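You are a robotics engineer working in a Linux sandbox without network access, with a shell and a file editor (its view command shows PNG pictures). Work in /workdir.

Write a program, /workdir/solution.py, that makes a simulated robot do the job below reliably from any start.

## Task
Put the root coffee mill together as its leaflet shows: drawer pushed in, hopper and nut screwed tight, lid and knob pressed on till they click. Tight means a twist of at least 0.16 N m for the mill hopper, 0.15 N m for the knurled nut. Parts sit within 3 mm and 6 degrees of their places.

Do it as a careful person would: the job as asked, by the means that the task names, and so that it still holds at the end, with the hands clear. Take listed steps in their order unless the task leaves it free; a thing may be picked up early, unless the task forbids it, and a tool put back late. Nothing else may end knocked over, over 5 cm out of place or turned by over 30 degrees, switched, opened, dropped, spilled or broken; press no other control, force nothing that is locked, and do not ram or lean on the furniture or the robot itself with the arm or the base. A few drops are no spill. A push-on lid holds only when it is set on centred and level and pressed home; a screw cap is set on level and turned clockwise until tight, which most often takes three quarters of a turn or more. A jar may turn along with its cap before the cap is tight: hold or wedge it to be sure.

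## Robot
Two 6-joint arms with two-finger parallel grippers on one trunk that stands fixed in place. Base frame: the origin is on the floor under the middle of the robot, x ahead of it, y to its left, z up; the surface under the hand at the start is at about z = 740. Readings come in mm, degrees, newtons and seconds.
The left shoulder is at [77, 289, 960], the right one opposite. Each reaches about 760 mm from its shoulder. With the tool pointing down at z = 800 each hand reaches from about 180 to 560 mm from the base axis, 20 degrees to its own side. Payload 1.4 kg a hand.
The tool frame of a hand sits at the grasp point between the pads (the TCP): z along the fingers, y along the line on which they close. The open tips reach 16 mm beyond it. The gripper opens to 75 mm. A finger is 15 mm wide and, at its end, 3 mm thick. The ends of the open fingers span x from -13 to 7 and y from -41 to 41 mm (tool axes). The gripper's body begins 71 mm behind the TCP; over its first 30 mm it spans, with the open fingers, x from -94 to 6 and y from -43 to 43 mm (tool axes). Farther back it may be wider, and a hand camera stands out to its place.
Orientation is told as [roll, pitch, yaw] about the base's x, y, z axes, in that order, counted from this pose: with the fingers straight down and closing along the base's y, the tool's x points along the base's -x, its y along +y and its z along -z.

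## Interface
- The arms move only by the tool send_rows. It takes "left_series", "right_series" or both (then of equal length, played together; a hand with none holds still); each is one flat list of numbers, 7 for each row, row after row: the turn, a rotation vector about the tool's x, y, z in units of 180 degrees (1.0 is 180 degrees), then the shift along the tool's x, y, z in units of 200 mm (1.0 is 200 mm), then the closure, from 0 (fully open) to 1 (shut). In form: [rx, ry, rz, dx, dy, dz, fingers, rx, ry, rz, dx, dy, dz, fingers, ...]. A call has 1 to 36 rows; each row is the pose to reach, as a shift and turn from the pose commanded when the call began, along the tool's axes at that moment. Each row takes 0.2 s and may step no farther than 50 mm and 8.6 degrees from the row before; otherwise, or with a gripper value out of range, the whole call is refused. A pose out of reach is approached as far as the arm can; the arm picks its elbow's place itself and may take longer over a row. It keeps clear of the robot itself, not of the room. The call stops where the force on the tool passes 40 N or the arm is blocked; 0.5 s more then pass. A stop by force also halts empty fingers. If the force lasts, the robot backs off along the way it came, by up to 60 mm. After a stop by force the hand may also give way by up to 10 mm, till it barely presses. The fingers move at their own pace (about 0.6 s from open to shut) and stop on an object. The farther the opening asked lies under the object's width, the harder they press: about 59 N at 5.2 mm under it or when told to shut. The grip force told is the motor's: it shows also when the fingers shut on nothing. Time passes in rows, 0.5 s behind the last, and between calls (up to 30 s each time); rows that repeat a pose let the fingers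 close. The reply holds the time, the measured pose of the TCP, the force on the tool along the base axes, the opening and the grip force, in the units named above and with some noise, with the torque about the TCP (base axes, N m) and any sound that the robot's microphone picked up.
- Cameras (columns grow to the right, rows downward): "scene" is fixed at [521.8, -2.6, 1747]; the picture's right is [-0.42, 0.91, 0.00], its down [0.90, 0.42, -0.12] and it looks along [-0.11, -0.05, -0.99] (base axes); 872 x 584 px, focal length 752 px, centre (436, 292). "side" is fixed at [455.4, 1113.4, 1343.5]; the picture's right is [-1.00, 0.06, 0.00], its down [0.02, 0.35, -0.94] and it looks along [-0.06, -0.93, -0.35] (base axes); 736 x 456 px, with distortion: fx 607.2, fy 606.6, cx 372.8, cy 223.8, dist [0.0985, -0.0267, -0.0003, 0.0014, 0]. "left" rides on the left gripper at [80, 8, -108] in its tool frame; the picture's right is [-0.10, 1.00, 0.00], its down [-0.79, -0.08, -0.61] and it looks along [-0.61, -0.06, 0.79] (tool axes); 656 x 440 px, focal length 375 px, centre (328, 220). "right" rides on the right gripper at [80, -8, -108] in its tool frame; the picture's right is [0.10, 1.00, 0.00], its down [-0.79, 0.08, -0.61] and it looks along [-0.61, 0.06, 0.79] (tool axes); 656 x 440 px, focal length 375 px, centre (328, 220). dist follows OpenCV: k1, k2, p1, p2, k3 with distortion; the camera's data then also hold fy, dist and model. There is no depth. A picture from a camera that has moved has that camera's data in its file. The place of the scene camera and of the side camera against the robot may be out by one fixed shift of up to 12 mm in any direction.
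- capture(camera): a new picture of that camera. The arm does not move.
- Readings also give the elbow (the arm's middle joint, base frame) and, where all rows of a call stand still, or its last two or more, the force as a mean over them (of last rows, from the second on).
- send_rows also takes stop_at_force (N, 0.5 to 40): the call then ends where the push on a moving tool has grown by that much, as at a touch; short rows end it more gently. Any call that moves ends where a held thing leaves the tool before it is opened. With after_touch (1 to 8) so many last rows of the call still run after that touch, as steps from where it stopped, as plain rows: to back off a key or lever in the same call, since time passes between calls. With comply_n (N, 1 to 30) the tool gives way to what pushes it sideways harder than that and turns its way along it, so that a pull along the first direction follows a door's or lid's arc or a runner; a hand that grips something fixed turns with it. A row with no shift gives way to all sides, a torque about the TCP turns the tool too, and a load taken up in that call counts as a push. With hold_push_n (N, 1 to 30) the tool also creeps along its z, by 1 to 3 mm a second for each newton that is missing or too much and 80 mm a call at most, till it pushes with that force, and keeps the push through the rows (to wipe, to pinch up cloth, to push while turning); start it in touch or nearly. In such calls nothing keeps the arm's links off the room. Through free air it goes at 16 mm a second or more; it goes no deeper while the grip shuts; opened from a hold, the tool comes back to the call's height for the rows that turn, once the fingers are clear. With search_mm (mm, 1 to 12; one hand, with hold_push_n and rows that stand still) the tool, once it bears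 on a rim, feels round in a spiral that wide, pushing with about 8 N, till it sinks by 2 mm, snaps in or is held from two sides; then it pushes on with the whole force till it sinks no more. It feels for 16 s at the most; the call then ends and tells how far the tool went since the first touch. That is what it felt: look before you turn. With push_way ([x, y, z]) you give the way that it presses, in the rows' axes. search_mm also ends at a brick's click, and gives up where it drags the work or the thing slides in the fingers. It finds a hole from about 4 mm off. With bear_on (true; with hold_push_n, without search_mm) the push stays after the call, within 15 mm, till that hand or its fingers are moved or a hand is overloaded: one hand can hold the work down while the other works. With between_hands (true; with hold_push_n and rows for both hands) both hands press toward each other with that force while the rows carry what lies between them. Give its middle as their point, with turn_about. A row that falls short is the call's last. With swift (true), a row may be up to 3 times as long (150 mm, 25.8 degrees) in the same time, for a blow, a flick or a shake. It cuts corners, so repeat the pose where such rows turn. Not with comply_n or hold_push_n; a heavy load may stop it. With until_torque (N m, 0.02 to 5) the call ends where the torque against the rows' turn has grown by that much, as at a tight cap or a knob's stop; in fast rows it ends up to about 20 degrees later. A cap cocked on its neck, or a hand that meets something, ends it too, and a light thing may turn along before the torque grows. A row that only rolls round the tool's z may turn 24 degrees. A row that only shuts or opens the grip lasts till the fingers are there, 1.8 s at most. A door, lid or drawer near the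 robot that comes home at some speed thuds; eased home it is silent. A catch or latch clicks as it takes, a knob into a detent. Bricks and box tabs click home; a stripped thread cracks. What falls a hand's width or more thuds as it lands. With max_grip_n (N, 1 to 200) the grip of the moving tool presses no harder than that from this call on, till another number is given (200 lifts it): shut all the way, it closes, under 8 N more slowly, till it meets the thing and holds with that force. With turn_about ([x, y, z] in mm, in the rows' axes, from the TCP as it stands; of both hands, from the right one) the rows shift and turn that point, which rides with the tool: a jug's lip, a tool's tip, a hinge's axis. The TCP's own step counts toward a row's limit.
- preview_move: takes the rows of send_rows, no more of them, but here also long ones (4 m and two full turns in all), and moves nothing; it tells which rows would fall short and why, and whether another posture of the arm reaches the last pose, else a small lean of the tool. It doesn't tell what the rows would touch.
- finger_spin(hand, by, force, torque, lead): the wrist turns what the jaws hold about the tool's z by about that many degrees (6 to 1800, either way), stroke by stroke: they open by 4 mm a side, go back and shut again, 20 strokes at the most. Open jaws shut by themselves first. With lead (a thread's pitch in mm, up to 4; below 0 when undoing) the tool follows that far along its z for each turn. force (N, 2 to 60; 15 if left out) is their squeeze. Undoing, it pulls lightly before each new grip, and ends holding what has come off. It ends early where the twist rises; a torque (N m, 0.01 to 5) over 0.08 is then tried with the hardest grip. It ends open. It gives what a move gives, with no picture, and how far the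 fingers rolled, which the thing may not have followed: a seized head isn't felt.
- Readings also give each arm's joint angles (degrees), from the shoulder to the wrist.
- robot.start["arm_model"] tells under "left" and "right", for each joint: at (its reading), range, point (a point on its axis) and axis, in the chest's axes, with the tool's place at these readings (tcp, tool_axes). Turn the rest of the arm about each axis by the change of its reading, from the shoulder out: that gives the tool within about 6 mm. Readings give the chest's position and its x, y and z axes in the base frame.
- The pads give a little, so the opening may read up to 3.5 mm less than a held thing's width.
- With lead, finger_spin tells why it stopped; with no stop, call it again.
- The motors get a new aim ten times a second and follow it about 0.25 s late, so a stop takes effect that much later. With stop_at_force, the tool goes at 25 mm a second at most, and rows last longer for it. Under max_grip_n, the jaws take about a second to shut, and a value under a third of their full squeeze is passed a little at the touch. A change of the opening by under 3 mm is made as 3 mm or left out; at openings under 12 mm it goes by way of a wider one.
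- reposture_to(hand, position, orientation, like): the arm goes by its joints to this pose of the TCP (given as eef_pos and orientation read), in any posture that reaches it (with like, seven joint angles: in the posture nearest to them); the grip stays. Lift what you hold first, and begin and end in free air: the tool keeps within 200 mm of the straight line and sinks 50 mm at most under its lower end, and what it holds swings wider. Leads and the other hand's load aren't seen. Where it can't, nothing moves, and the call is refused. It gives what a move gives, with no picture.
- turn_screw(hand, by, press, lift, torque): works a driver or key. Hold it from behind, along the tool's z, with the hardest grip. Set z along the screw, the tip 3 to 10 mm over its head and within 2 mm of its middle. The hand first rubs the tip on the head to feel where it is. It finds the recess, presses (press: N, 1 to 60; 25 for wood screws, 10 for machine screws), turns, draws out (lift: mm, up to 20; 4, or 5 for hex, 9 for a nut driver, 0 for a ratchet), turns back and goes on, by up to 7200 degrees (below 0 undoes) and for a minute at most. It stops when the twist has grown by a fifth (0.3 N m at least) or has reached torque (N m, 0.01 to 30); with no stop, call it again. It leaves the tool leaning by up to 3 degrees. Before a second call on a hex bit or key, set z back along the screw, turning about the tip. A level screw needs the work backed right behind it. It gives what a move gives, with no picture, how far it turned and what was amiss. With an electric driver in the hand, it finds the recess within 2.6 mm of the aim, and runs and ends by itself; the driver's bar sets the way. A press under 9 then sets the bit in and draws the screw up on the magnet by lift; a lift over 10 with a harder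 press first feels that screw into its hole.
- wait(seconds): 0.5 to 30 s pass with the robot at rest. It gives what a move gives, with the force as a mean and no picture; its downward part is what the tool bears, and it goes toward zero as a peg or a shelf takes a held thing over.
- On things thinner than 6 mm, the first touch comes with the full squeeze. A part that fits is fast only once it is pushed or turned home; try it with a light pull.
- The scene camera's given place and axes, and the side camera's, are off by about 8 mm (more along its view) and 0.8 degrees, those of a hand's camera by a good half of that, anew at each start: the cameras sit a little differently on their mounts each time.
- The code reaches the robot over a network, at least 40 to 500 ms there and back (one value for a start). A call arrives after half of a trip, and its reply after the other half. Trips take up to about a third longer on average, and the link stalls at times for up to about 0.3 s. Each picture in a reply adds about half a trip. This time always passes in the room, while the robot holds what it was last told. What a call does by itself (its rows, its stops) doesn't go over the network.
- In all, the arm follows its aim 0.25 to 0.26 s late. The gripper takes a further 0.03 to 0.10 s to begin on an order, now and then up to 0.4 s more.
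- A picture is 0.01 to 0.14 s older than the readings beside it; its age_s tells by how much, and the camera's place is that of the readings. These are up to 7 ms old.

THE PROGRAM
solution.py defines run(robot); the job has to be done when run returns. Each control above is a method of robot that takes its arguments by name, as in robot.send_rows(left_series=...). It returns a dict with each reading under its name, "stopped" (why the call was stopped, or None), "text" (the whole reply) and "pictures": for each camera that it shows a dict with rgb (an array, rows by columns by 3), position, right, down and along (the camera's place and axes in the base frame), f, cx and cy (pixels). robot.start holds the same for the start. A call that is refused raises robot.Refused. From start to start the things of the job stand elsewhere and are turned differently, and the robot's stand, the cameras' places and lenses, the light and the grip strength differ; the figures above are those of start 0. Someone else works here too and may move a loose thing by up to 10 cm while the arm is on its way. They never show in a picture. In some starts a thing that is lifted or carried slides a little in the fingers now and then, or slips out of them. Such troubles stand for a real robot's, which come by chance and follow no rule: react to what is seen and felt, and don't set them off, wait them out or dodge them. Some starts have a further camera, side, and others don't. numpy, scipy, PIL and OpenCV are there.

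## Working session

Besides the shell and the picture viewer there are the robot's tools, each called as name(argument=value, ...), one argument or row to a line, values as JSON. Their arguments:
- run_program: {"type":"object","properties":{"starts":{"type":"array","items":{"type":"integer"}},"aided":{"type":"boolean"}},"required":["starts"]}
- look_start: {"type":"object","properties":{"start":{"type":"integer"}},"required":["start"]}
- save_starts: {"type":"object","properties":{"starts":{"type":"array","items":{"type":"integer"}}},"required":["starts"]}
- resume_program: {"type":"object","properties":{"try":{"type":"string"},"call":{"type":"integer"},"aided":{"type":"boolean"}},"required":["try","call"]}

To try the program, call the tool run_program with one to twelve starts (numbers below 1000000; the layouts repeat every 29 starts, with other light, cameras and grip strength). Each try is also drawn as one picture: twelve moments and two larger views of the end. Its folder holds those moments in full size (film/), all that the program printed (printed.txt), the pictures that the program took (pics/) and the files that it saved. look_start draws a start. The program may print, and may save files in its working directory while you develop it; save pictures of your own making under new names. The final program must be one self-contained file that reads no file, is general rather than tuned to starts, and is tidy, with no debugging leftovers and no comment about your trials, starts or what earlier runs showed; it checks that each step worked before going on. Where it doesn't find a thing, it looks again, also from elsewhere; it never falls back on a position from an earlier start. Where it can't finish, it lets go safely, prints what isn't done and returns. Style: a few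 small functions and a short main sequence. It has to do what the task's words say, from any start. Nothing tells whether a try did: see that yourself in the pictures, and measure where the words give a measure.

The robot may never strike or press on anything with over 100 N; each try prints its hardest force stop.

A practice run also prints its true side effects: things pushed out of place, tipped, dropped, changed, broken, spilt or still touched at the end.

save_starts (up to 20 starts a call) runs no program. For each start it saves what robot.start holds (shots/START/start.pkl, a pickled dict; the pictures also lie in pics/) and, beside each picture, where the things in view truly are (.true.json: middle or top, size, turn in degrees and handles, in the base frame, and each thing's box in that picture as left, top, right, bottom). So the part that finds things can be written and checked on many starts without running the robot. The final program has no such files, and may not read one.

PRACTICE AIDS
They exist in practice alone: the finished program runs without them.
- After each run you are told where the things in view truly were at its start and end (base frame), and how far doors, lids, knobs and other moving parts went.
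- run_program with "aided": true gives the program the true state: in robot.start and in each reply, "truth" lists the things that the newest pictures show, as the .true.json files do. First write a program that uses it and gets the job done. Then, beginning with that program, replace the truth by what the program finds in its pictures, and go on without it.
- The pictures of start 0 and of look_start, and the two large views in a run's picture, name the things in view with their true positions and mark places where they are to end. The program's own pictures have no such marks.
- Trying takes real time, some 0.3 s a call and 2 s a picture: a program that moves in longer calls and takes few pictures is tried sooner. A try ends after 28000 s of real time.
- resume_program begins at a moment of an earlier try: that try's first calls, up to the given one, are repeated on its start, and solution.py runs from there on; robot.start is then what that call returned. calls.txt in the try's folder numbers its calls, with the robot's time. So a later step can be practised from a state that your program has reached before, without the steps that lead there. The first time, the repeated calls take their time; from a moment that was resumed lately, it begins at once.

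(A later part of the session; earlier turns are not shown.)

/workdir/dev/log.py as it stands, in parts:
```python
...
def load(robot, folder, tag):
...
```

run_program(
  starts=[291,292,294,300,302,307,310,311,313,314,316,318],
)

```text
start 291: the program ran to its end; ended at 1963 s after 677 calls; force stops 0; side effects: none; picture: runs/058_start291/film.png
truly, at the start (base frame, mm): mill drawer middle [339.0, 186.0, 758.0], turned -129.0 degrees; burr spindle middle [550.0, -151.0, 794.0], turned -86.0 degrees; ring burr middle [532.0, 205.0, 748.0], turned -170.0 degrees; spacer ring middle [426.0, -133.0, 744.0], turned 165.0 degrees; mill crank middle [390.0, -3.0, 753.0], turned 105.0 degrees; mill hopper middle [639.0, -28.0, 765.0], turned 43.0 degrees; hopper lid middle [307.0, -96.0, 749.0], turned 22.0 degrees; knurled nut middle [455.0, 136.0, 748.0], turned 28.0 degrees; crank knob middle [598.0, 130.0, 754.0], turned -83.0 degrees; leaf drying tray middle [362.0, -420.0, 751.0], turned -90.0 degrees; flower drying tray middle [362.0, -570.0, 751.0], turned -90.0 degrees; roof peg middle [497.0, -439.0, 760.0], turned -90.0 degrees; roof peg middle [497.0, -391.0, 760.0], turned -90.0 degrees; peg block middle [497.0, -415.0, 751.0], turned -90.0 degrees; root coffee carton middle [347.0, 390.0, 750.0], turned 7.0 degrees; root drying tray middle [517.0, -550.0, 751.0], turned -90.0 degrees
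truly, at the end (base frame, mm): mill drawer middle [508.0, 20.0, 770.0], turned -90.0 degrees; burr spindle middle [527.0, 19.0, 856.0], turned 171.0 degrees; ring burr middle [528.0, 20.0, 828.0], turned 175.0 degrees; spacer ring middle [527.0, 20.0, 887.0], turned -178.0 degrees; mill crank middle [525.0, -13.0, 905.0], turned -92.0 degrees; mill hopper middle [527.0, 20.0, 845.0], turned -164.0 degrees; hopper lid middle [527.0, 20.0, 874.0], turned 51.0 degrees; knurled nut middle [527.0, 19.0, 909.0], turned -116.0 degrees; crank knob middle [524.0, -46.0, 915.0], turned -11.0 degrees; yellow mailer right front ear middle [322.0, 571.0, 741.0], turned to -0.0 degrees (shut 90.0, open 0.0); flower drying tray middle [362.0, -570.0, 751.0], turned -90.0 degrees; leaf drying tray middle [362.0, -420.0, 751.0], turned -90.0 degrees; root coffee carton middle [347.0, 390.0, 750.0], turned 7.0 degrees; yellow mailer front wall middle [321.0, 690.0, 741.0], turned to 0.0 degrees (shut 90.0, open 0.0); yellow mailer right wall top middle [405.0, 527.0, 741.0], turned to 0.0 degrees (shut 90.0, open 0.0); yellow mailer right inner wall middle [405.0, 494.0, 741.0], turned to 0.0 degrees (shut 90.0, open 0.0)
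truly, parts that move: yellow mailer front wall turns from 90 (shut) to 0 (open) degrees: 0 at the start, 0 to 0 on the way, 0 at the end; yellow mailer right inner wall turns from 90 (shut) to 0 (open) degrees: 0 at the start, 0 to 0 on the way, 0 at the end; yellow mailer right outer wall turns from 90 (shut) to 0 (open) degrees: -0 at the start, -0 to -0 on the way, -0 at the end; yellow mailer right front ear turns from 90 (shut) to 0 (open) degrees: -0 at the start, -0 to -0 on the way, -0 at the end; yellow mailer right wall top turns from 90 (shut) to 0 (open) degrees: 0 at the start, 0 to 0 on the way, 0 at the end; yellow mailer right back ear turns from 90 (shut) to 0 (open) degrees: 0 at the start, 0 to 0 on the way, 0 at the end
The mill is put together.

start 292: the program ran to its end; ended at 2343 s after 745 calls; force stops 0; side effects: none; picture: runs/058_start292/film.png
truly, at the start (base frame, mm): mill drawer middle [594.0, 237.0, 758.0], turned 114.0 degrees; burr spindle middle [535.0, -161.0, 794.0], turned -94.0 degrees; ring burr middle [461.0, 129.0, 748.0], turned 80.0 degrees; spacer ring middle [599.0, -144.0, 744.0], turned -40.0 degrees; mill crank middle [433.0, -212.0, 753.0], turned 153.0 degrees; mill hopper middle [379.0, 152.0, 765.0], turned 7.0 degrees; hopper lid middle [359.0, 22.0, 749.0], turned 76.0 degrees; knurled nut middle [571.0, 118.0, 748.0], turned 138.0 degrees; crank knob middle [390.0, -68.0, 754.0], turned 150.0 degrees; spindle block middle [535.0, -161.0, 748.0], turned -94.0 degrees; root coffee carton middle [347.0, 390.0, 750.0], turned 7.0 degrees; leaf drying tray middle [362.0, -420.0, 751.0], turned -90.0 degrees; wrapped soap middle [492.0, 395.0, 749.0], turned -5.0 degrees; roof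 peg middle [497.0, -391.0, 760.0], turned -90.0 degrees; peg block middle [497.0, -415.0, 751.0], turned -90.0 degrees; yellow mailer right inner wall middle [405.0, 494.0, 741.0], turned to 0.0 degrees (shut 90.0, open 0.0)
truly, at the end (base frame, mm): mill drawer middle [508.0, 19.0, 770.0], turned -90.0 degrees; burr spindle middle [527.0, 19.0, 856.0], turned -8.0 degrees; ring burr middle [527.0, 19.0, 828.0], turned 66.0 degrees; spacer ring middle [527.0, 20.0, 887.0], turned -26.0 degrees; mill crank middle [527.0, -13.0, 906.0], turned -91.0 degrees; mill hopper middle [527.0, 20.0, 845.0], turned 135.0 degrees; hopper lid middle [527.0, 20.0, 874.0], turned 91.0 degrees; knurled nut middle [527.0, 19.0, 909.0], turned 164.0 degrees; crank knob middle [526.0, -46.0, 915.0], turned -179.0 degrees; yellow mailer right front ear middle [322.0, 571.0, 741.0], turned to -0.0 degrees (shut 90.0, open 0.0); flower drying tray middle [362.0, -570.0, 751.0], turned -90.0 degrees; leaf drying tray middle [362.0, -420.0, 751.0], turned -90.0 degrees; yellow mailer front wall middle [321.0, 690.0, 741.0], turned to 0.0 degrees (shut 90.0, open 0.0); root coffee carton middle [347.0, 390.0, 750.0], turned 7.0 degrees; yellow mailer right wall top middle [405.0, 527.0, 741.0], turned to 0.0 degrees (shut 90.0, open 0.0); yellow mailer right outer wall middle [405.0, 561.0, 741.0], turned to -0.0 degrees (shut 90.0, open 0.0)
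truly, parts that move: yellow mailer right inner wall turns from 90 (shut) to 0 (open) degrees: 0 at the start, 0 to 0 on the way, 0 at the end; yellow mailer right front ear turns from 90 (shut) to 0 (open) degrees: -0 at the start, -0 to -0 on the way, -0 at the end; yellow mailer front wall turns from 90 (shut) to 0 (open) degrees: 0 at the start, 0 to 0 on the way, 0 at the end; yellow mailer right wall top turns from 90 (shut) to 0 (open) degrees: 0 at the start, 0 to 0 on the way, 0 at the end; yellow mailer right outer wall turns from 90 (shut) to 0 (open) degrees: -0 at the start, -0 to -0 on the way, -0 at the end; yellow mailer right back ear turns from 90 (shut) to 0 (open) degrees: 0 at the start, 0 to 0 on the way, 0 at the end; yellow mailer right lid wing turns from 90 (shut) to 0 (open) degrees: 0 at the start, 0 to 0 on the way, 0 at the end
The mill is put together.

start 294: the program ran to its end; ended at 1722 s after 551 calls; force stops 0; side effects: none; picture: runs/058_start294/film.png
truly, at the start (base frame, mm): mill drawer middle [367.0, 100.0, 758.0], turned -112.0 degrees; burr spindle middle [627.0, -8.0, 794.0], turned -101.0 degrees; ring burr middle [543.0, -199.0, 748.0], turned -101.0 degrees; spacer ring middle [298.0, -69.0, 744.0], turned -39.0 degrees; mill crank middle [378.0, -26.0, 753.0], turned 68.0 degrees; mill hopper middle [631.0, 213.0, 765.0], turned 12.0 degrees; hopper lid middle [467.0, -107.0, 749.0], turned 59.0 degrees; knurled nut middle [505.0, 319.0, 748.0], turned 173.0 degrees; crank knob middle [494.0, 232.0, 754.0], turned 141.0 degrees; leaf drying tray middle [362.0, -320.0, 751.0], turned -90.0 degrees; roof peg middle [497.0, -291.0, 760.0], turned -90.0 degrees; spindle block middle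 [627.0, -8.0, 748.0], turned -101.0 degrees; peg block middle [497.0, -315.0, 751.0], turned -90.0 degrees; roof peg middle [497.0, -339.0, 760.0], turned -90.0 degrees; root coffee carton middle [347.0, 490.0, 750.0], turned 7.0 degrees
truly, at the end (base frame, mm): mill drawer middle [508.0, 119.0, 770.0], turned -90.0 degrees; burr spindle middle [527.0, 120.0, 856.0], turned -74.0 degrees; ring burr middle [528.0, 120.0, 828.0], turned -71.0 degrees; spacer ring middle [527.0, 120.0, 888.0], turned 4.0 degrees; mill crank middle [494.0, 111.0, 901.0], turned -165.0 degrees; mill hopper middle [527.0, 120.0, 845.0], turned -173.0 degrees; hopper lid middle [527.0, 120.0, 874.0], turned 89.0 degrees; knurled nut middle [454.0, -36.0, 753.0], turned 138.0 degrees; crank knob middle [494.0, 232.0, 754.0], turned 141.0 degrees; root coffee carton middle [347.0, 490.0, 750.0], turned 7.0 degrees; flower drying tray middle [362.0, -470.0, 751.0], turned -90.0 degrees; yellow mailer right front ear middle [322.0, 671.0, 741.0], turned to -0.0 degrees (shut 90.0, open 0.0); yellow mailer right inner wall middle [405.0, 594.0, 741.0], turned to 0.0 degrees (shut 90.0, open 0.0); yellow mailer right wall top middle [405.0, 627.0, 741.0], turned to 0.0 degrees (shut 90.0, open 0.0); leaf drying tray middle [362.0, -320.0, 751.0], turned -90.0 degrees
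truly, parts that move: yellow mailer right front ear turns from 90 (shut) to 0 (open) degrees: -0 at the start, -0 to -0 on the way, -0 at the end; yellow mailer right inner wall turns from 90 (shut) to 0 (open) degrees: 0 at the start, 0 to 0 on the way, 0 at the end; yellow mailer right wall top turns from 90 (shut) to 0 (open) degrees: 0 at the start, 0 to 0 on the way, 0 at the end; yellow mailer right outer wall turns from 90 (shut) to 0 (open) degrees: -0 at the start, -0 to -0 on the way, -0 at the end; yellow mailer right back ear turns from 90 (shut) to 0 (open) degrees: 0 at the start, 0 to 0 on the way, 0 at the end
Trouble with the nut: the fingers missed the nut
Trouble with the nut: the fingers missed the nut
Trouble with the nut: the fingers missed the nut
Trouble with the nut: the fingers missed the nut
Trouble with the nut: the fingers missed the nut
Trouble with the nut: the fingers missed the nut
Trouble with the nut: the fingers missed the nut
Not done: nut, knob, crank

start 300: the program ran to its end; ended at 1853 s after 624 calls; force stops 0; side effects: none; picture: runs/058_start300/film.png
truly, at the start (base frame, mm): mill drawer middle [295.0, 358.0, 758.0], turned 93.0 degrees; burr spindle middle [428.0, 176.0, 794.0], turned -95.0 degrees; ring burr middle [258.0, 455.0, 748.0], turned 98.0 degrees; spacer ring middle [266.0, 167.0, 744.0], turned 129.0 degrees; mill crank middle [318.0, 99.0, 753.0], turned 96.0 degrees; mill hopper middle [458.0, 469.0, 765.0], turned 106.0 degrees; hopper lid middle [452.0, 17.0, 749.0], turned 161.0 degrees; knurled nut middle [373.0, 478.0, 748.0], turned -122.0 degrees; crank knob middle [524.0, 305.0, 754.0], turned 98.0 degrees; roof peg middle [397.0, -91.0, 760.0], turned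 -90.0 degrees; leaf drying tray middle [262.0, -120.0, 751.0], turned -90.0 degrees; roof peg middle [397.0, -139.0, 760.0], turned -90.0 degrees; peg block middle [397.0, -115.0, 751.0], turned -90.0 degrees; spindle block middle [428.0, 176.0, 748.0], turned -95.0 degrees; vent cowl middle [482.0, -140.0, 755.0], turned -90.0 degrees; flower drying tray middle [262.0, -270.0, 751.0], turned -90.0 degrees
truly, at the end (base frame, mm): mill drawer middle [408.0, 320.0, 770.0], turned -90.0 degrees; burr spindle middle [427.0, 319.0, 856.0], turned -8.0 degrees; ring burr middle [427.0, 319.0, 828.0], turned 98.0 degrees; spacer ring middle [427.0, 320.0, 887.0], turned -173.0 degrees; mill crank middle [426.0, 287.0, 905.0], turned -91.0 degrees; mill hopper middle [427.0, 320.0, 845.0], turned -131.0 degrees; hopper lid middle [427.0, 320.0, 874.0], turned -167.0 degrees; knurled nut middle [427.0, 319.0, 909.0], turned -85.0 degrees; crank knob middle [426.0, 254.0, 915.0], turned 115.0 degrees; root coffee carton middle [247.0, 690.0, 750.0], turned 7.0 degrees; safe roof middle [272.0, -655.0, 757.0], turned -90.0 degrees; flower drying tray middle [262.0, -270.0, 751.0], turned -90.0 degrees; mesh screen middle [457.0, -631.0, 799.0], turned 0.0 degrees
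truly, parts that move: yellow mailer right inner wall turns from 90 (shut) to 0 (open) degrees: 0 at the start, 0 to 0 on the way, 0 at the end; yellow mailer right wall top turns from 90 (shut) to 0 (open) degrees: 0 at the start, 0 to 0 on the way, 0 at the end; yellow mailer right outer wall turns from 90 (shut) to 0 (open) degrees: -0 at the start, -0 to -0 on the way, -0 at the end
Trouble with the crank: the left arm did not arrive: stopped in row 6 (left hand): the held thing left the tool; the commanded pose is now the measured one
The mill is put together.

start 302: the program ran to its end; ended at 2225 s after 795 calls; force stops 0; side effects: none; picture: runs/058_start302/film.png
truly, at the start (base frame, mm): mill drawer middle [389.0, -23.0, 758.0], turned 102.0 degrees; burr spindle middle [552.0, -108.0, 794.0], turned -74.0 degrees; ring burr middle [545.0, 163.0, 748.0], turned 53.0 degrees; spacer ring middle [647.0, -139.0, 744.0], turned 38.0 degrees; mill crank middle [440.0, -155.0, 753.0], turned 89.0 degrees; mill hopper middle [356.0, 147.0, 765.0], turned -138.0 degrees; hopper lid middle [325.0, -158.0, 749.0], turned 52.0 degrees; knurled nut middle [418.0, 242.0, 748.0], turned -169.0 degrees; crank knob middle [260.0, 21.0, 754.0], turned 130.0 degrees; spindle block middle [552.0, -108.0, 748.0], turned -74.0 degrees; leaf drying tray middle [362.0, -420.0, 751.0], turned -90.0 degrees; roof peg middle [497.0, -391.0, 760.0], turned -90.0 degrees; root coffee carton middle [347.0, 390.0, 750.0], turned 7.0 degrees; peg block middle [497.0, -415.0, 751.0], turned -90.0 degrees; roof peg middle [497.0, -439.0, 760.0], turned -90.0 degrees
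truly, at the end (base frame, mm): mill drawer middle [508.0, 20.0, 770.0], turned -90.0 degrees; burr spindle middle [527.0, 19.0, 856.0], turned 172.0 degrees; ring burr middle [527.0, 20.0, 828.0], turned 39.0 degrees; spacer ring middle [527.0, 20.0, 887.0], turned 57.0 degrees; mill crank middle [526.0, -13.0, 905.0], turned -91.0 degrees; mill hopper middle [527.0, 20.0, 845.0], turned -14.0 degrees; hopper lid middle [527.0, 20.0, 874.0], turned 80.0 degrees; knurled nut middle [527.0, 19.0, 909.0], turned 35.0 degrees; crank knob middle [526.0, -46.0, 915.0], turned -96.0 degrees; yellow mailer right front ear middle [322.0, 571.0, 741.0], turned to -0.0 degrees (shut 90.0, open 0.0); flower drying tray middle [362.0, -570.0, 751.0], turned -90.0 degrees; yellow mailer front wall middle [321.0, 690.0, 741.0], turned to 0.0 degrees (shut 90.0, open 0.0); root coffee carton middle [347.0, 390.0, 750.0], turned 7.0 degrees; leaf drying tray middle [362.0, -420.0, 751.0], turned -90.0 degrees; yellow mailer right wall top middle [405.0, 527.0, 741.0], turned to 0.0 degrees (shut 90.0, open 0.0); yellow mailer right outer wall middle [405.0, 561.0, 741.0], turned to -0.0 degrees (shut 90.0, open 0.0)
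truly, parts that move: yellow mailer right front ear turns from 90 (shut) to 0 (open) degrees: -0 at the start, -0 to -0 on the way, -0 at the end; yellow mailer front wall turns from 90 (shut) to 0 (open) degrees: 0 at the start, 0 to 0 on the way, 0 at the end; yellow mailer right wall top turns from 90 (shut) to 0 (open) degrees: 0 at the start, 0 to 0 on the way, 0 at the end; yellow mailer right outer wall turns from 90 (shut) to 0 (open) degrees: -0 at the start, -0 to -0 on the way, -0 at the end; yellow mailer right inner wall turns from 90 (shut) to 0 (open) degrees: 0 at the start, 0 to 0 on the way, 0 at the end; yellow mailer right back ear turns from 90 (shut) to 0 (open) degrees: 0 at the start, 0 to 0 on the way, 0 at the end
The mill is put together.

start 307: the program ran to its end; ended at 1966 s after 654 calls; force stops 0; side effects: none; picture: runs/058_start307/film.png
truly, at the start (base frame, mm): mill drawer middle [522.0, 336.0, 758.0], turned 95.0 degrees; burr spindle middle [339.0, 283.0, 794.0], turned -93.0 degrees; ring burr middle [469.0, 253.0, 748.0], turned -56.0 degrees; spacer ring middle [318.0, 402.0, 744.0], turned -137.0 degrees; mill crank middle [323.0, 115.0, 753.0], turned 178.0 degrees; mill hopper middle [351.0, 607.0, 765.0], turned -56.0 degrees; hopper lid middle [243.0, 455.0, 749.0], turned 0.0 degrees; knurled nut middle [346.0, 495.0, 748.0], turned 79.0 degrees; crank knob middle [541.0, 503.0, 754.0], turned 61.0 degrees; leaf drying tray middle [262.0, -20.0, 751.0], turned -90.0 degrees; spindle block middle [339.0, 283.0, 748.0], turned -93.0 degrees; roof peg middle [397.0, 9.0, 760.0], turned -90.0 degrees; roof peg middle [397.0, -39.0, 760.0], turned -90.0 degrees; peg block middle [397.0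, -15.0, 751.0], turned -90.0 degrees; flower drying tray middle [262.0, -170.0, 751.0], turned -90.0 degrees; vent cowl middle [482.0, -40.0, 755.0], turned -90.0 degrees
truly, at the end (base frame, mm): mill drawer middle [408.0, 420.0, 770.0], turned -90.0 degrees; burr spindle middle [427.0, 420.0, 856.0], turned -8.0 degrees; ring burr middle [427.0, 420.0, 828.0], turned -9.0 degrees; spacer ring middle [427.0, 420.0, 887.0], turned 141.0 degrees; mill crank middle [427.0, 387.0, 905.0], turned -91.0 degrees; mill hopper middle [427.0, 420.0, 845.0], turned 69.0 degrees; hopper lid middle [427.0, 420.0, 874.0], turned -32.0 degrees; knurled nut middle [427.0, 419.0, 909.0], turned 168.0 degrees; crank knob middle [426.0, 354.0, 915.0], turned 75.0 degrees; safe roof middle [272.0, -555.0, 757.0], turned -90.0 degrees; root coffee carton middle [247.0, 790.0, 750.0], turned 7.0 degrees; mesh screen middle [457.0, -531.0, 799.0], turned 0.0 degrees
truly, parts that move: yellow mailer right inner wall turns from 90 (shut) to 0 (open) degrees: 0 at the start, 0 to 0 on the way, 0 at the end; yellow mailer right wall top turns from 90 (shut) to 0 (open) degrees: 0 at the start, 0 to 0 on the way, 0 at the end; yellow mailer right outer wall turns from 90 (shut) to 0 (open) degrees: -0 at the start, -0 to -0 on the way, -0 at the end
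The mill is put together.

start 310: the program ran to its end; ended at 2216 s after 782 calls; force stops 0; side effects: none; picture: runs/058_start310/film.png
truly, at the start (base frame, mm): mill drawer middle [507.0, 41.0, 758.0], turned -159.0 degrees; burr spindle middle [413.0, -245.0, 794.0], turned -140.0 degrees; ring burr middle [334.0, -356.0, 748.0], turned -112.0 degrees; spacer ring middle [184.0, -105.0, 744.0], turned 13.0 degrees; mill crank middle [388.0, 83.0, 753.0], turned -128.0 degrees; mill hopper middle [624.0, -2.0, 765.0], turned 138.0 degrees; hopper lid middle [240.0, -166.0, 749.0], turned -69.0 degrees; knurled nut middle [703.0, -45.0, 748.0], turned -21.0 degrees; crank knob middle [381.0, -65.0, 754.0], turned -165.0 degrees; spindle block middle [413.0, -245.0, 748.0], turned -140.0 degrees; roof peg middle [181.0, -380.0, 760.0], turned -135.0 degrees; coffee mill leaflet middle [602.0, -357.0, 873.0], turned -132.0 degrees; peg block middle [164.0, -397.0, 751.0], turned -135.0 degrees; roof peg middle [147.0, -414.0, 760.0], turned -135.0 degrees; vent cowl middle [206.0, -475.0, 755.0], turned -135.0 degrees; leaf drying tray middle [65.0, -305.0, 751.0], turned -135.0 degrees
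truly, at the end (base frame, mm): mill drawer middle [480.0, -97.0, 770.0], turned -135.0 degrees; burr spindle middle [493.0, -111.0, 856.0], turned -142.0 degrees; ring burr middle [493.0, -111.0, 828.0], turned -68.0 degrees; spacer ring middle [493.0, -111.0, 887.0], turned 78.0 degrees; mill crank middle [470.0, -134.0, 905.0], turned -134.0 degrees; mill hopper middle [493.0, -111.0, 845.0], turned -89.0 degrees; hopper lid middle [493.0, -111.0, 874.0], turned -112.0 degrees; knurled nut middle [492.0, -112.0, 909.0], turned -100.0 degrees; crank knob middle [446.0, -158.0, 915.0], turned -179.0 degrees; roof peg middle [147.0, -414.0, 760.0], turned -135.0 degrees; vent cowl middle [206.0, -475.0, 755.0], turned -135.0 degrees; root drying tray middle [83.0, -507.0, 751.0], turned -135.0 degrees; roof peg middle [181.0, -380.0, 760.0], turned -135.0 degrees; peg block middle [164.0, -397.0, 751.0], turned -135.0 degrees; leaf drying tray middle [65.0, -305.0, 751.0], turned -135.0 degrees; drying safe leaflet middle [156.0, -863.0, 873.0], turned -135.0 degrees
truly, parts that move: yellow mailer right inner wall turns from 90 (shut) to 0 (open) degrees: 0 at the start, 0 to 0 on the way, 0 at the end; yellow mailer right wall top turns from 90 (shut) to 0 (open) degrees: 0 at the start, 0 to 0 on the way, 0 at the end; yellow mailer right lid wing turns from 90 (shut) to 0 (open) degrees: 0 at the start, 0 to 0 on the way, 0 at the end; yellow mailer right back ear turns from 90 (shut) to 0 (open) degrees: 0 at the start, 0 to 0 on the way, 0 at the end; yellow mailer right outer wall turns from 90 (shut) to 0 (open) degrees: -0 at the start, -0 to -0 on the way, -0 at the end
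Trouble with the nut: the fingers missed the nut
Trouble with the nut: the fingers missed the nut
The mill is put together.

start 311: the program ran to its end; ended at 1822 s after 588 calls; force stops 0; side effects: none; picture: runs/058_start311/film.png
truly, at the start (base frame, mm): mill drawer middle [369.0, 71.0, 758.0], turned -146.0 degrees; burr spindle middle [473.0, -233.0, 794.0], turned -125.0 degrees; ring burr middle [221.0, -218.0, 748.0], turned 55.0 degrees; spacer ring middle [376.0, -78.0, 744.0], turned -161.0 degrees; mill crank middle [462.0, 5.0, 753.0], turned 149.0 degrees; mill hopper middle [594.0, -7.0, 765.0], turned 152.0 degrees; hopper lid middle [324.0, -276.0, 749.0], turned 154.0 degrees; knurled nut middle [556.0, -179.0, 748.0], turned 13.0 degrees; crank knob middle [292.0, -16.0, 754.0], turned 25.0 degrees; spindle block middle [473.0, -233.0, 748.0], turned -125.0 degrees; roof peg middle [181.0, -380.0, 760.0], turned -135.0 degrees; peg block middle [164.0, -397.0, 751.0], turned -135.0 degrees; roof peg middle [147.0, -414.0, 760.0], turned -135.0 degrees; vent cowl middle [206.0, -475.0, 755.0], turned -135.0 degrees; leaf drying tray middle [65.0, -305.0, 751.0], turned -135.0 degrees; coffee mill leaflet middle [667.0, -286.0, 873.0], turned -135.0 degrees
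truly, at the end (base frame, mm): mill drawer middle [480.0, -97.0, 770.0], turned -135.0 degrees; burr spindle middle [493.0, -111.0, 856.0], turned -53.0 degrees; ring burr middle [493.0, -111.0, 828.0], turned 130.0 degrees; spacer ring middle [493.0, -111.0, 887.0], turned -175.0 degrees; mill crank middle [470.0, -134.0, 905.0], turned -135.0 degrees; mill hopper middle [493.0, -111.0, 845.0], turned -61.0 degrees; hopper lid middle [493.0, -111.0, 874.0], turned 165.0 degrees; knurled nut middle [492.0, -112.0, 909.0], turned 3.0 degrees; crank knob middle [446.0, -157.0, 915.0], turned -20.0 degrees; roof peg middle [147.0, -414.0, 760.0], turned -135.0 degrees; vent cowl middle [206.0, -475.0, 755.0], turned -135.0 degrees; root drying tray middle [83.0, -507.0, 751.0], turned -135.0 degrees; roof peg middle [181.0, -380.0, 760.0], turned -135.0 degrees; peg block middle [164.0, -397.0, 751.0], turned -135.0 degrees; leaf drying tray middle [65.0, -305.0, 751.0], turned -135.0 degrees; drying safe leaflet middle [156.0, -863.0, 873.0], turned -135.0 degrees
truly, parts that move: yellow mailer right inner wall turns from 90 (shut) to 0 (open) degrees: 0 at the start, 0 to 0 on the way, 0 at the end; yellow mailer right outer wall turns from 90 (shut) to 0 (open) degrees: -0 at the start, -0 to -0 on the way, -0 at the end; yellow mailer right lid wing turns from 90 (shut) to 0 (open) degrees: 0 at the start, 0 to 0 on the way, 0 at the end; yellow mailer right wall top turns from 90 (shut) to 0 (open) degrees: 0 at the start, 0 to 0 on the way, 0 at the end; yellow mailer right back ear turns from 90 (shut) to 0 (open) degrees: 0 at the start, 0 to 0 on the way, 0 at the end
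The mill is put together.

start 313: the program ran to its end; ended at 2271 s after 754 calls; force stops 0; side effects: none; picture: runs/058_start313/film.png
truly, at the start (base frame, mm): mill drawer middle [398.0, 2.0, 758.0], turned 71.0 degrees; burr spindle middle [395.0, -219.0, 794.0], turned -112.0 degrees; ring burr middle [274.0, -314.0, 748.0], turned -172.0 degrees; spacer ring middle [361.0, -100.0, 744.0], turned -45.0 degrees; mill crank middle [502.0, 138.0, 753.0], turned -27.0 degrees; mill hopper middle [613.0, 25.0, 765.0], turned -141.0 degrees; hopper lid middle [252.0, -139.0, 749.0], turned -149.0 degrees; knurled nut middle [599.0, -130.0, 748.0], turned 76.0 degrees; crank knob middle [513.0, 8.0, 754.0], turned -163.0 degrees; spindle block middle [395.0, -219.0, 748.0], turned -112.0 degrees; roof peg middle [181.0, -380.0, 760.0], turned -135.0 degrees; peg block middle [164.0, -397.0, 751.0], turned -135.0 degrees; leaf drying tray middle [65.0, -305.0, 751.0], turned -135.0 degrees; roof peg middle [147.0, -414.0, 760.0], turned -135.0 degrees; vent cowl middle [206.0, -475.0, 755.0], turned -135.0 degrees; coffee mill leaflet middle [670.0, -286.0, 873.0], turned -137.0 degrees
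truly, at the end (base frame, mm): mill drawer middle [479.0, -98.0, 770.0], turned -135.0 degrees; burr spindle middle [493.0, -111.0, 856.0], turned -53.0 degrees; ring burr middle [493.0, -111.0, 828.0], turned -84.0 degrees; spacer ring middle [492.0, -111.0, 887.0], turned -45.0 degrees; mill crank middle [469.0, -134.0, 905.0], turned -136.0 degrees; mill hopper middle [493.0, -111.0, 845.0], turned -18.0 degrees; hopper lid middle [493.0, -111.0, 874.0], turned -180.0 degrees; knurled nut middle [492.0, -112.0, 909.0], turned 134.0 degrees; crank knob middle [446.0, -157.0, 915.0], turned -149.0 degrees; root drying tray middle [83.0, -507.0, 751.0], turned -135.0 degrees; roof peg middle [147.0, -414.0, 760.0], turned -135.0 degrees; vent cowl middle [206.0, -475.0, 755.0], turned -135.0 degrees; roof peg middle [181.0, -380.0, 760.0], turned -135.0 degrees; peg block middle [164.0, -397.0, 751.0], turned -135.0 degrees; leaf drying tray middle [65.0, -305.0, 751.0], turned -135.0 degrees; drying safe leaflet middle [156.0, -863.0, 873.0], turned -135.0 degrees
truly, parts that move: yellow mailer right inner wall turns from 90 (shut) to 0 (open) degrees: 0 at the start, 0 to 0 on the way, 0 at the end; yellow mailer right wall top turns from 90 (shut) to 0 (open) degrees: 0 at the start, 0 to 0 on the way, 0 at the end; yellow mailer right outer wall turns from 90 (shut) to 0 (open) degrees: -0 at the start, -0 to -0 on the way, -0 at the end
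Trouble with the drawer: the drawer has shifted in the fingers
Trouble with the lid: the lid does not click
Trouble with the crank: the left arm did not arrive: stopped in row 16 (left hand): the held thing left the tool; the commanded pose is now the measured one
The mill is put together.

start 314: the program ran to its end; ended at 1771 s after 580 calls; force stops 0; side effects: none; picture: runs/058_start314/film.png
truly, at the start (base frame, mm): mill drawer middle [484.0, -17.0, 758.0], turned -83.0 degrees; burr spindle middle [358.0, -293.0, 794.0], turned -154.0 degrees; ring burr middle [301.0, -128.0, 748.0], turned 29.0 degrees; spacer ring middle [273.0, -83.0, 744.0], turned -40.0 degrees; mill crank middle [207.0, -91.0, 753.0], turned 125.0 degrees; mill hopper middle [308.0, 14.0, 765.0], turned 1.0 degrees; hopper lid middle [501.0, -256.0, 749.0], turned 157.0 degrees; knurled nut middle [526.0, 124.0, 748.0], turned 35.0 degrees; crank knob middle [234.0, -37.0, 754.0], turned -51.0 degrees; spindle block middle [358.0, -293.0, 748.0], turned -154.0 degrees; roof peg middle [146.0, -416.0, 760.0], turned -135.0 degrees; peg block middle [129.0, -433.0, 751.0], turned -135.0 degrees; vent cowl middle [171.0, -511.0, 755.0], turned -135.0 degrees; coffee mill leaflet middle [612.0, -368.0, 873.0], turned -133.0 degrees; root drying tray middle [47.0, -542.0, 751.0], turned -135.0 degrees; root coffee carton middle [592.0, 243.0, 750.0], turned -38.0 degrees
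truly, at the end (base frame, mm): mill drawer middle [445.0, -133.0, 770.0], turned -135.0 degrees; burr spindle middle [457.0, -147.0, 856.0], turned 41.0 degrees; ring burr middle [458.0, -146.0, 828.0], turned 14.0 degrees; spacer ring middle [457.0, -147.0, 887.0], turned -78.0 degrees; mill crank middle [435.0, -171.0, 905.0], turned -132.0 degrees; mill hopper middle [457.0, -146.0, 845.0], turned 96.0 degrees; hopper lid middle [457.0, -146.0, 874.0], turned 156.0 degrees; knurled nut middle [457.0, -147.0, 909.0], turned -133.0 degrees; crank knob middle [413.0, -195.0, 915.0], turned -122.0 degrees; vent cowl middle [171.0, -511.0, 755.0], turned -135.0 degrees; roof peg middle [146.0, -416.0, 760.0], turned -135.0 degrees; root drying tray middle [47.0, -542.0, 751.0], turned -135.0 degrees; peg block middle [129.0, -433.0, 751.0], turned -135.0 degrees; flower drying tray middle [-76.0, -447.0, 751.0], turned -135.0 degrees; drying safe leaflet middle [121.0, -899.0, 873.0], turned -135.0 degrees
truly, parts that move: yellow mailer right inner wall turns from 90 (shut) to 0 (open) degrees: 0 at the start, 0 to 0 on the way, 0 at the end; yellow mailer right wall top turns from 90 (shut) to 0 (open) degrees: 0 at the start, 0 to 0 on the way, 0 at the end; yellow mailer right outer wall turns from 90 (shut) to 0 (open) degrees: -0 at the start, -0 to -0 on the way, -0 at the end
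The mill is put together.

start 316: the program ran to its end; ended at 1904 s after 650 calls; force stops 0; side effects: none; picture: runs/058_start316/film.png
truly, at the start (base frame, mm): mill drawer middle [542.0, 2.0, 758.0], turned -119.0 degrees; burr spindle middle [404.0, -223.0, 794.0], turned -133.0 degrees; ring burr middle [314.0, -61.0, 748.0], turned -160.0 degrees; spacer ring middle [451.0, -189.0, 744.0], turned 63.0 degrees; mill crank middle [395.0, 70.0, 753.0], turned 44.0 degrees; mill hopper middle [644.0, -111.0, 765.0], turned 50.0 degrees; hopper lid middle [496.0, -297.0, 749.0], turned 121.0 degrees; knurled nut middle [442.0, -20.0, 748.0], turned 106.0 degrees; crank knob middle [638.0, 63.0, 754.0], turned -108.0 degrees; spindle block middle [404.0, -223.0, 748.0], turned -133.0 degrees; roof peg middle [181.0, -380.0, 760.0], turned -135.0 degrees; peg block middle [164.0, -397.0, 751.0], turned -135.0 degrees; leaf drying tray middle [65.0, -305.0, 751.0], turned -135.0 degrees; roof peg middle [147.0, -414.0, 760.0], turned -135.0 degrees; vent cowl middle [206.0, -475.0, 755.0], turned -135.0 degrees; root coffee carton middle [627.0, 278.0, 750.0], turned -38.0 degrees
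truly, at the end (base frame, mm): mill drawer middle [479.0, -98.0, 770.0], turned -135.0 degrees; burr spindle middle [493.0, -111.0, 856.0], turned 40.0 degrees; ring burr middle [493.0, -111.0, 828.0], turned -123.0 degrees; spacer ring middle [493.0, -111.0, 887.0], turned 47.0 degrees; mill crank middle [469.0, -134.0, 905.0], turned -136.0 degrees; mill hopper middle [493.0, -111.0, 845.0], turned 159.0 degrees; hopper lid middle [493.0, -111.0, 874.0], turned 151.0 degrees; knurled nut middle [492.0, -112.0, 909.0], turned -45.0 degrees; crank knob middle [446.0, -157.0, 915.0], turned -80.0 degrees; roof peg middle [147.0, -414.0, 760.0], turned -135.0 degrees; root drying tray middle [83.0, -507.0, 751.0], turned -135.0 degrees; vent cowl middle [206.0, -475.0, 755.0], turned -135.0 degrees; roof peg middle [181.0, -380.0, 760.0], turned -135.0 degrees; peg block middle [164.0, -397.0, 751.0], turned -135.0 degrees; leaf drying tray middle [65.0, -305.0, 751.0], turned -135.0 degrees; drying safe leaflet middle [156.0, -863.0, 873.0], turned -135.0 degrees
truly, parts that move: yellow mailer right inner wall turns from 90 (shut) to 0 (open) degrees: 0 at the start, 0 to 0 on the way, 0 at the end; yellow mailer right wall top turns from 90 (shut) to 0 (open) degrees: 0 at the start, 0 to 0 on the way, 0 at the end
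Trouble with the burr: the right arm did not arrive: stopped in row 6 (right hand): the held thing left the tool; the commanded pose is now the measured one
The mill is put together.

start 318: the program ran to its end; ended at 1778 s after 609 calls; force stops 0; side effects: none; picture: runs/058_start318/film.png
truly, at the start (base frame, mm): mill drawer middle [645.0, 9.0, 758.0], turned 58.0 degrees; burr spindle middle [428.0, -296.0, 794.0], turned -151.0 degrees; ring burr middle [543.0, -271.0, 748.0], turned -143.0 degrees; spacer ring middle [383.0, -213.0, 744.0], turned 9.0 degrees; mill crank middle [312.0, -120.0, 753.0], turned 12.0 degrees; mill hopper middle [699.0, -121.0, 765.0], turned 20.0 degrees; hopper lid middle [536.0, 81.0, 749.0], turned 58.0 degrees; knurled nut middle [595.0, -227.0, 748.0], turned -113.0 degrees; crank knob middle [450.0, -83.0, 754.0], turned 161.0 degrees; spindle block middle [428.0, -296.0, 748.0], turned -151.0 degrees; roof peg middle [216.0, -416.0, 760.0], turned -135.0 degrees; peg block middle [199.0, -433.0, 751.0], turned -135.0 degrees; roof peg middle [182.0, -450.0, 760.0], turned -135.0 degrees; leaf drying tray middle [100.0, -341.0, 751.0], turned -135.0 degrees; vent cowl middle [242.0, -511.0, 755.0], turned -135.0 degrees; root drying tray middle [118.0, -542.0, 751.0], turned -135.0 degrees
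truly, at the end (base frame, mm): mill drawer middle [515.0, -133.0, 770.0], turned -135.0 degrees; burr spindle middle [528.0, -147.0, 856.0], turned -52.0 degrees; ring burr middle [528.0, -146.0, 828.0], turned -143.0 degrees; spacer ring middle [528.0, -146.0, 887.0], turned 1.0 degrees; mill crank middle [505.0, -170.0, 905.0], turned -135.0 degrees; mill hopper middle [528.0, -146.0, 845.0], turned 145.0 degrees; hopper lid middle [528.0, -146.0, 874.0], turned 29.0 degrees; knurled nut middle [528.0, -147.0, 909.0], turned 4.0 degrees; crank knob middle [482.0, -193.0, 915.0], turned 87.0 degrees; roof peg middle [182.0, -450.0, 760.0], turned -135.0 degrees; root drying tray middle [118.0, -542.0, 751.0], turned -135.0 degrees; roof peg middle [216.0, -416.0, 760.0], turned -135.0 degrees; vent cowl middle [242.0, -511.0, 755.0], turned -135.0 degrees; peg block middle [199.0, -433.0, 751.0], turned -135.0 degrees; flower drying tray middle [-6.0, -447.0, 751.0], turned -135.0 degrees; leaf drying tray middle [100.0, -341.0, 751.0], turned -135.0 degrees
truly, parts that move: yellow mailer right inner wall turns from 90 (shut) to 0 (open) degrees: 0 at the start, 0 to 0 on the way, 0 at the end; yellow mailer right lid wing turns from 90 (shut) to 0 (open) degrees: 0 at the start, 0 to 0 on the way, 0 at the end; yellow mailer right wall top turns from 90 (shut) to 0 (open) degrees: 0 at the start, 0 to 0 on the way, 0 at the end; yellow mailer right outer wall turns from 90 (shut) to 0 (open) degrees: -0 at the start, -0 to -0 on the way, -0 at the end; yellow mailer right front ear turns from 90 (shut) to 0 (open) degrees: -0 at the start, -0 to -0 on the way, -0 at the end
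The mill is put together.
```

```bash
cd /workdir; sed -n '/STEP screw_nut/,$p' runs/058_start294/dbg.txt | grep -v "  fit \|  follow" | cut -c1-190 | head -120
```

```text
[359] t=1108 STEP screw_nut nut
[359] CARRY nut left pitch 23 23 cost 1.6 tip 4 SEAT
[361] t=1116 descend
[367] t=1132 take
[372] t=1148 lower nut
[373]    AT [  2.8  -3.2 181.4] [0.3 0.6] yaw 180.0 gap 23.8 lag [ 0.  -0.  -0.2 -0.1  0.1  0. ]
[374]    AT [  2.7  -3.2 181.6] [0.4 0.5] yaw 179.9 gap 23.8 lag [ 0.  -0.  -0.2 -0.1  0.1  0. ]
[376]    AT [ -1.   -0.2 181.2] [ 0.  -0.3] yaw 179.9 gap 23.8 lag [-0.   0.   0.3 -0.1 -0.1 -0.1]
[377]    AT [ -1.1  -0.2 181.2] [-0.  -0.3] yaw 179.9 gap 23.8 lag [-0.   0.   0.3 -0.1 -0.1 -0.1]
[379]    AT [  1.2   0.  171.1] [0.2 0.7] yaw 179.9 gap 23.8 lag [-0.  -0.1 -0.3  0.2 -0.  -0. ]
[381]    AT [  0.1   0.8 173.3] [-0.1 -0.1] yaw 179.9 gap 23.8 lag [ 0.   0.  -0.2  0.1  0.1  0. ]
[383]    AT [ -0.6   1.3 168. ] [-0.3 -0.3] yaw -180.0 gap 23.8 lag [ 0.   0.5  0.4 -0.2  0.1  0.1]
[384]    TWIST False T [7. 0. 7.] F [-4.9, 0.9, -1.1] lag [ 0.4  0.5 -0.1 -0.2 -0.8  0.3] gap 23.8
[384] t=1175 leave nut
[390]    CRANK -75.3
[397] t=1221 tighten left 30 90 9.3
[397] t=1221 reach nut
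[401]    SEEN nut None
[403]    SEEN nut None
[404] TROUBLE the fingers missed the nut
[404] t=1239 recover
[406] t=1244 survey
[412]    DOUBTFUL set()
[413]    CRANK -75.0
[419] t=1292 tighten left 38 90 9.7
[419] t=1292 reach nut
[423]    SEEN nut None
[425]    SEEN nut None
[426] TROUBLE the fingers missed the nut
[426] t=1311 recover
[428] t=1316 survey
[434]    DOUBTFUL set()
[435]    CRANK -75.2
[441] t=1364 tighten left 45 75 10.5
[441] t=1364 reach nut
[445]    SEEN nut None
[447]    SEEN nut None
[448] TROUBLE the fingers missed the nut
[448] t=1382 recover
[450] t=1388 survey
[456]    DOUBTFUL set()
[457]    CRANK -75.2
[464] t=1440 tighten left 53 90 11.5
[464] t=1440 reach nut
[468]    SEEN nut None
[470]    SEEN nut None
[471] TROUBLE the fingers missed the nut
[471] t=1458 recover
[473] t=1464 survey
[479]    DOUBTFUL set()
[480]    CRANK -75.3
[486] t=1511 tighten left 30 60 11.5
[486] t=1511 reach nut
[490]    SEEN nut None
[492]    SEEN nut None
[493] TROUBLE the fingers missed the nut
[493] t=1530 recover
[495] t=1535 survey
[501]    DOUBTFUL set()
[502]    CRANK -75.2
[508] t=1582 tighten left 23 75 11.9
[508] t=1582 reach nut
[512]    SEEN nut None
[514]    SEEN nut None
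[519] TROUBLE the fingers missed the nut
[519] t=1615 recover
[521] t=1620 survey
[527]    DOUBTFUL set()
[528]    CRANK -75.1
[535] t=1672 tighten left 45 60 12.0
[535] t=1672 reach nut
[539]    SEEN nut None
[541]    SEEN nut None
[543] TROUBLE the fingers missed the nut
[543] t=1694 STEP let_go hands
[543] t=1694 recover
[545] t=1699 survey
[551]    DOUBTFUL set()
[551] t=1721 END cpu 244 wall 1881
```

```bash
cd /workdir; for r in 310 313; do echo == $r; grep "CARRY\|TROUBLE\|EXAM\|INSPECT" runs/058_start$r/dbg.txt | cut -c1-170 | head -32; done
```

```text
== 310
[17] CARRY knob right pitch 0 0 cost 1.9 tip 7 ('aside', array([ 324.7, -139.9]), 0)
[33] CARRY drawer left pitch 30 30 cost 1.8 tip 10 SEAT
[76] CARRY spindle right pitch 15 15 cost 0.5 tip 55 SEAT
[108] CARRY burr right pitch 15 15 cost 1.8 tip 7 SEAT
[147] CARRY hopper right pitch 45 45 cost 4.1 tip 22 SEAT
[247] CARRY lid right pitch 15 15 cost 1.6 tip 10 SEAT
[297] CARRY spacer right pitch 5 5 cost 12.6 tip 6 ('aside', array([ 243.9, -115.5]), 0)
[323]    EXAM spacer True [ 228.2 -117.9  744.5] -> [ 232.3 -119.   744.5] tilt 0
[323] CARRY spacer right pitch -22 -22 cost 4.3 tip 2 SEAT
[364] CARRY crank right pitch 23 23 cost 1.2 tip 1 SEAT
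[397] CARRY nut right pitch 50 50 cost 13.1 tip 4 ('aside', array([396.7, -67.9]), 0)
[407] TROUBLE the fingers missed the nut
[419]    EXAM nut True [720.3 -58.6 755. ] -> [721.8 -59.5 748.5] tilt 0
[419] CARRY nut right pitch 48 48 cost 12.8 tip 2 ('aside', array([396.7, -67.9]), 0)
[433] TROUBLE the fingers missed the nut
[445]    EXAM nut True [708.8 -52.3 751.9] -> [706.8 -52.1 748.5] tilt 0
[445] CARRY nut right pitch 48 48 cost 10.6 tip 2 ('aside', array([396.7, -67.9]), 0)
[467] CARRY nut right pitch 23 23 cost 0.9 tip 4 SEAT
[740] CARRY knob right pitch 15 15 cost 0.4 tip 11 SEAT
== 313
[17] CARRY drawer right pitch 15 15 cost 5.3 tip 10 SEAT
[41] TROUBLE the drawer has shifted in the fingers
[59]    EXAM drawer True [376.6  -1.6 757.8] -> [376.3  -2.1 757.8] tilt 0
[59] CARRY drawer right pitch 5 5 cost 5.1 tip 16 ('aside', array([ 315.5, -396.4]), 0)
[75] CARRY drawer right pitch 8 8 cost 1.5 tip 26 SEAT
[110] CARRY spindle right pitch 15 15 cost 0.7 tip 55 SEAT
[146] CARRY burr right pitch 23 23 cost 2.6 tip 7 SEAT
[186] CARRY hopper left pitch 45 45 cost 4.6 tip 22 SEAT
[293] CARRY lid right pitch 23 23 cost 1.2 tip 10 SEAT
[337] TROUBLE the lid does not click
[355]    EXAM lid True [ 231.4 -149.4  748.8] -> [ 233.6 -147.5  748.9] tilt 0
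[355] CARRY lid right pitch 23 23 cost 1.2 tip 10 SEAT
[395] CARRY spacer right pitch 23 23 cost 1.1 tip 2 SEAT
[434] CARRY crank left pitch 10 10 cost 4.8 tip 1 ('aside', array([331.3, -36.5]), 0)
[448] TROUBLE the left arm did not arrive: stopped in row 16 (left hand): the held thing left the tool; the commanded pose is now the measured one
[470]    EXAM crank True [479.2 138.6 752.8] -> [479.7 138.2 752.8] tilt 0
[470] CARRY crank left pitch 13 13 cost 6.0 tip 10 ('aside', array([409.9,  34.1]), 0)
[487] CARRY crank right pitch 23 23 cost 1.7 tip 1 SEAT
[519] CARRY nut right pitch 45 45 cost 5.1 tip 4 SEAT
[713] CARRY knob right pitch 23 23 cost 1.5 tip 11 SEAT
```

```bash
cd /workdir; sed -n '/^\[379\]/,/^\[404\]/p' runs/058_start294/dbg.txt | cut -c1-170; grep -h "EVENT" runs/058_start294/dbg.txt | cut -c1-200; cat > /tmp/b.py <<'E'
import pickle,numpy as np,sys
f=open('/workdir/runs/058_start294/log.pkl','rb'); n=0
while True:
    try: name,kw,o=pickle.load(f)
    except EOFError: break
    if name!='capture' and (378<=n<=389):
        print(n,o.get('t'),o.get('left_eef_pos'),o.get('left_orientation'),o.get('left_contact_force'),o.get('left_finger_gap'),o.get('heard'),len(kw.get('left_series',[]))//7)
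    n+=1
E
python3 /tmp/b.py; rm -f /tmp/a.png; OMP_NUM_THREADS=1 python3 dev/ov.py 058_start294 379 381 383 401 403 -k3 -z2 -w220 -c300,215 2>&1 | tail -3; ls runs/058_start294/film
```

```text
[379]   fit mill s=0.55 n=474 d=[ 0.4  0.5  0.4 -0.   0.   0.2]
[379]   fit nut s=0.63 n=114 d=[-0.3 -0.5  0.  -0.1  0.6  0. ]
[379]    AT [  1.2   0.  171.1] [0.2 0.7] yaw 179.9 gap 23.8 lag [-0.  -0.1 -0.3  0.2 -0.  -0. ]
[380]   follow l 0 miss [ 0.  -0.9 -0.7] 
[381]   fit mill s=0.56 n=469 d=[-0.1 -0.2 -0.1 -0.   0.   0.1]
[381]   fit nut s=0.58 n=115 d=[-0.2 -0.5 -0.  -0.1  0.5 -0. ]
[381]    AT [  0.1   0.8 173.3] [-0.1 -0.1] yaw 179.9 gap 23.8 lag [ 0.   0.  -0.2  0.1  0.1  0. ]
[382]   follow l 2 miss [ 0.9 -0.6  5.8] contact
[383]   fit mill s=0.57 n=459 d=[-0.2  0.1 -0.1 -0.1  0.1  0.1]
[383]   fit nut s=0.61 n=114 d=[-0.4 -0.5  0.1 -0.1  0.8 -0. ]
[383]    AT [ -0.6   1.3 168. ] [-0.3 -0.3] yaw -180.0 gap 23.8 lag [ 0.   0.5  0.4 -0.2  0.1  0.1]
[384]    TWIST False T [7. 0. 7.] F [-4.9, 0.9, -1.1] lag [ 0.4  0.5 -0.1 -0.2 -0.8  0.3] gap 23.8
[384] t=1175 leave nut
[387]   follow l 11 miss [ 2.3 -0.6  3.9] 
[389]   follow l 94 miss [-1.2 -0.5  2.5] 
[390]   fit mill s=0.35 n=1575 d=[-2.4  0.7  1.7  0.2  0.5  0.4]
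[390]   fit other s=0.36 n=265 d=[-2.2 -0.6 -0.6  0.7 -2.9  2.3]
[390]   fit other s=0.36 n=266 d=[-2.2 -0.5 -0.6  0.8 -3.   0.5]
[390]   fit other s=0.37 n=268 d=[-2.2 -0.4 -0.6  1.  -3.4 -1.3]
[390]    CRANK -75.3
[393]   follow r 110 miss [0.8 0.8 3. ] 
[394]   fit mill s=0.43 n=204 d=[ 3.2  2.  -0.9  0.  -0.7  0. ]
[395]   follow r 4 miss [-0.5 -0.  -2.2] 
[396]   fit mill s=0.50 n=348 d=[-0.6  2.2  1.1  0.1  0.1  0.1]
[397]   follow r 0 miss [-0.  -0.9 -0.4] 
[397] t=1221 tighten left 30 90 9.3
[397] t=1221 reach nut
[400]   follow l 99 miss [-0.3  1.8 -0.8] 
[401]   fit mill s=0.54 n=433 d=[ 0.5 -0.   0.5 -0.1 -0.   0.2]
[401]   fit nut s=0.10 n=146 d=[-0.3 -0.7 -4.8 -0.1 -0.  -0. ]
[401]    SEEN nut None
[402]   follow l 6 miss [0.5 0.  0.5] 
[403]   fit mill s=0.56 n=493 d=[-1.  -0.7 -0.1 -0.2  0.2  0.1]
[403]   fit nut s=0.16 n=139 d=[0.1 0.7 0.5 0.3 0.6 0. ]
[403]    SEEN nut None
[404] TROUBLE the fingers missed the nut
[186] EVENT {'stopped': 'stopped in row 6 (left hand): the torque grew by the amount asked; the commanded pose is now the measured one'}
[208] EVENT {'stopped': 'stopped in row 3 (left hand): the torque grew by the amount asked; the commanded pose is now the measured one'}
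[259] EVENT {'heard': 'snap'}
378 1159.9 [525.2, 121.5, 931.8] [0.1, -20.9, -1.5] [2.2, -1.9, -0.7] 23.8 None 14
380 1164.7 [525.9, 120.7, 934.0] [-0.1, -21.6, -1.4] [0.8, -0.1, -0.9] 23.8 None 14
382 1170.3 [526.7, 120.6, 928.4] [-0.4, -22.1, -1.2] [-0.6, 0.0, -0.2] 23.8 None 18
384 1174.8 [525.3, 120.8, 932.5] [-0.8, -23.0, -45.8] [-4.9, 0.9, -1.1] 23.8 None 11
385 1176.1 [524.9, 119.8, 932.8] [-0.8, -23.0, -45.9] [4.0, -0.9, 0.6] 23.8 None 3
386 1177.5 [524.8, 119.7, 932.8] [-0.8, -23.0, -45.9] [4.1, -0.9, 0.6] 38.9 None 2
387 1182.0 [526.6, 118.4, 971.5] [-0.3, -23.5, -46.2] [0.3, -0.3, -0.9] 38.9 None 18
388 1190.0 [121.5, 523.5, 1059.8] [-0.1, -15.6, 74.6] [0.3, 2.0, 2.6] 38.9 None 36
389 1191.1 [120.4, 523.5, 1060.1] [0.0, -15.6, 74.8] [1.1, -2.0, 0.2] 38.9 None 2
00_0s.png
01_69s.png
02_142s.png
03_308s.png
04_499s.png
05_772s.png
06_1063s.png
07_1261s.png
08_1339s.png
09_1486s.png
10_1641s.png
11_1722s.png
```

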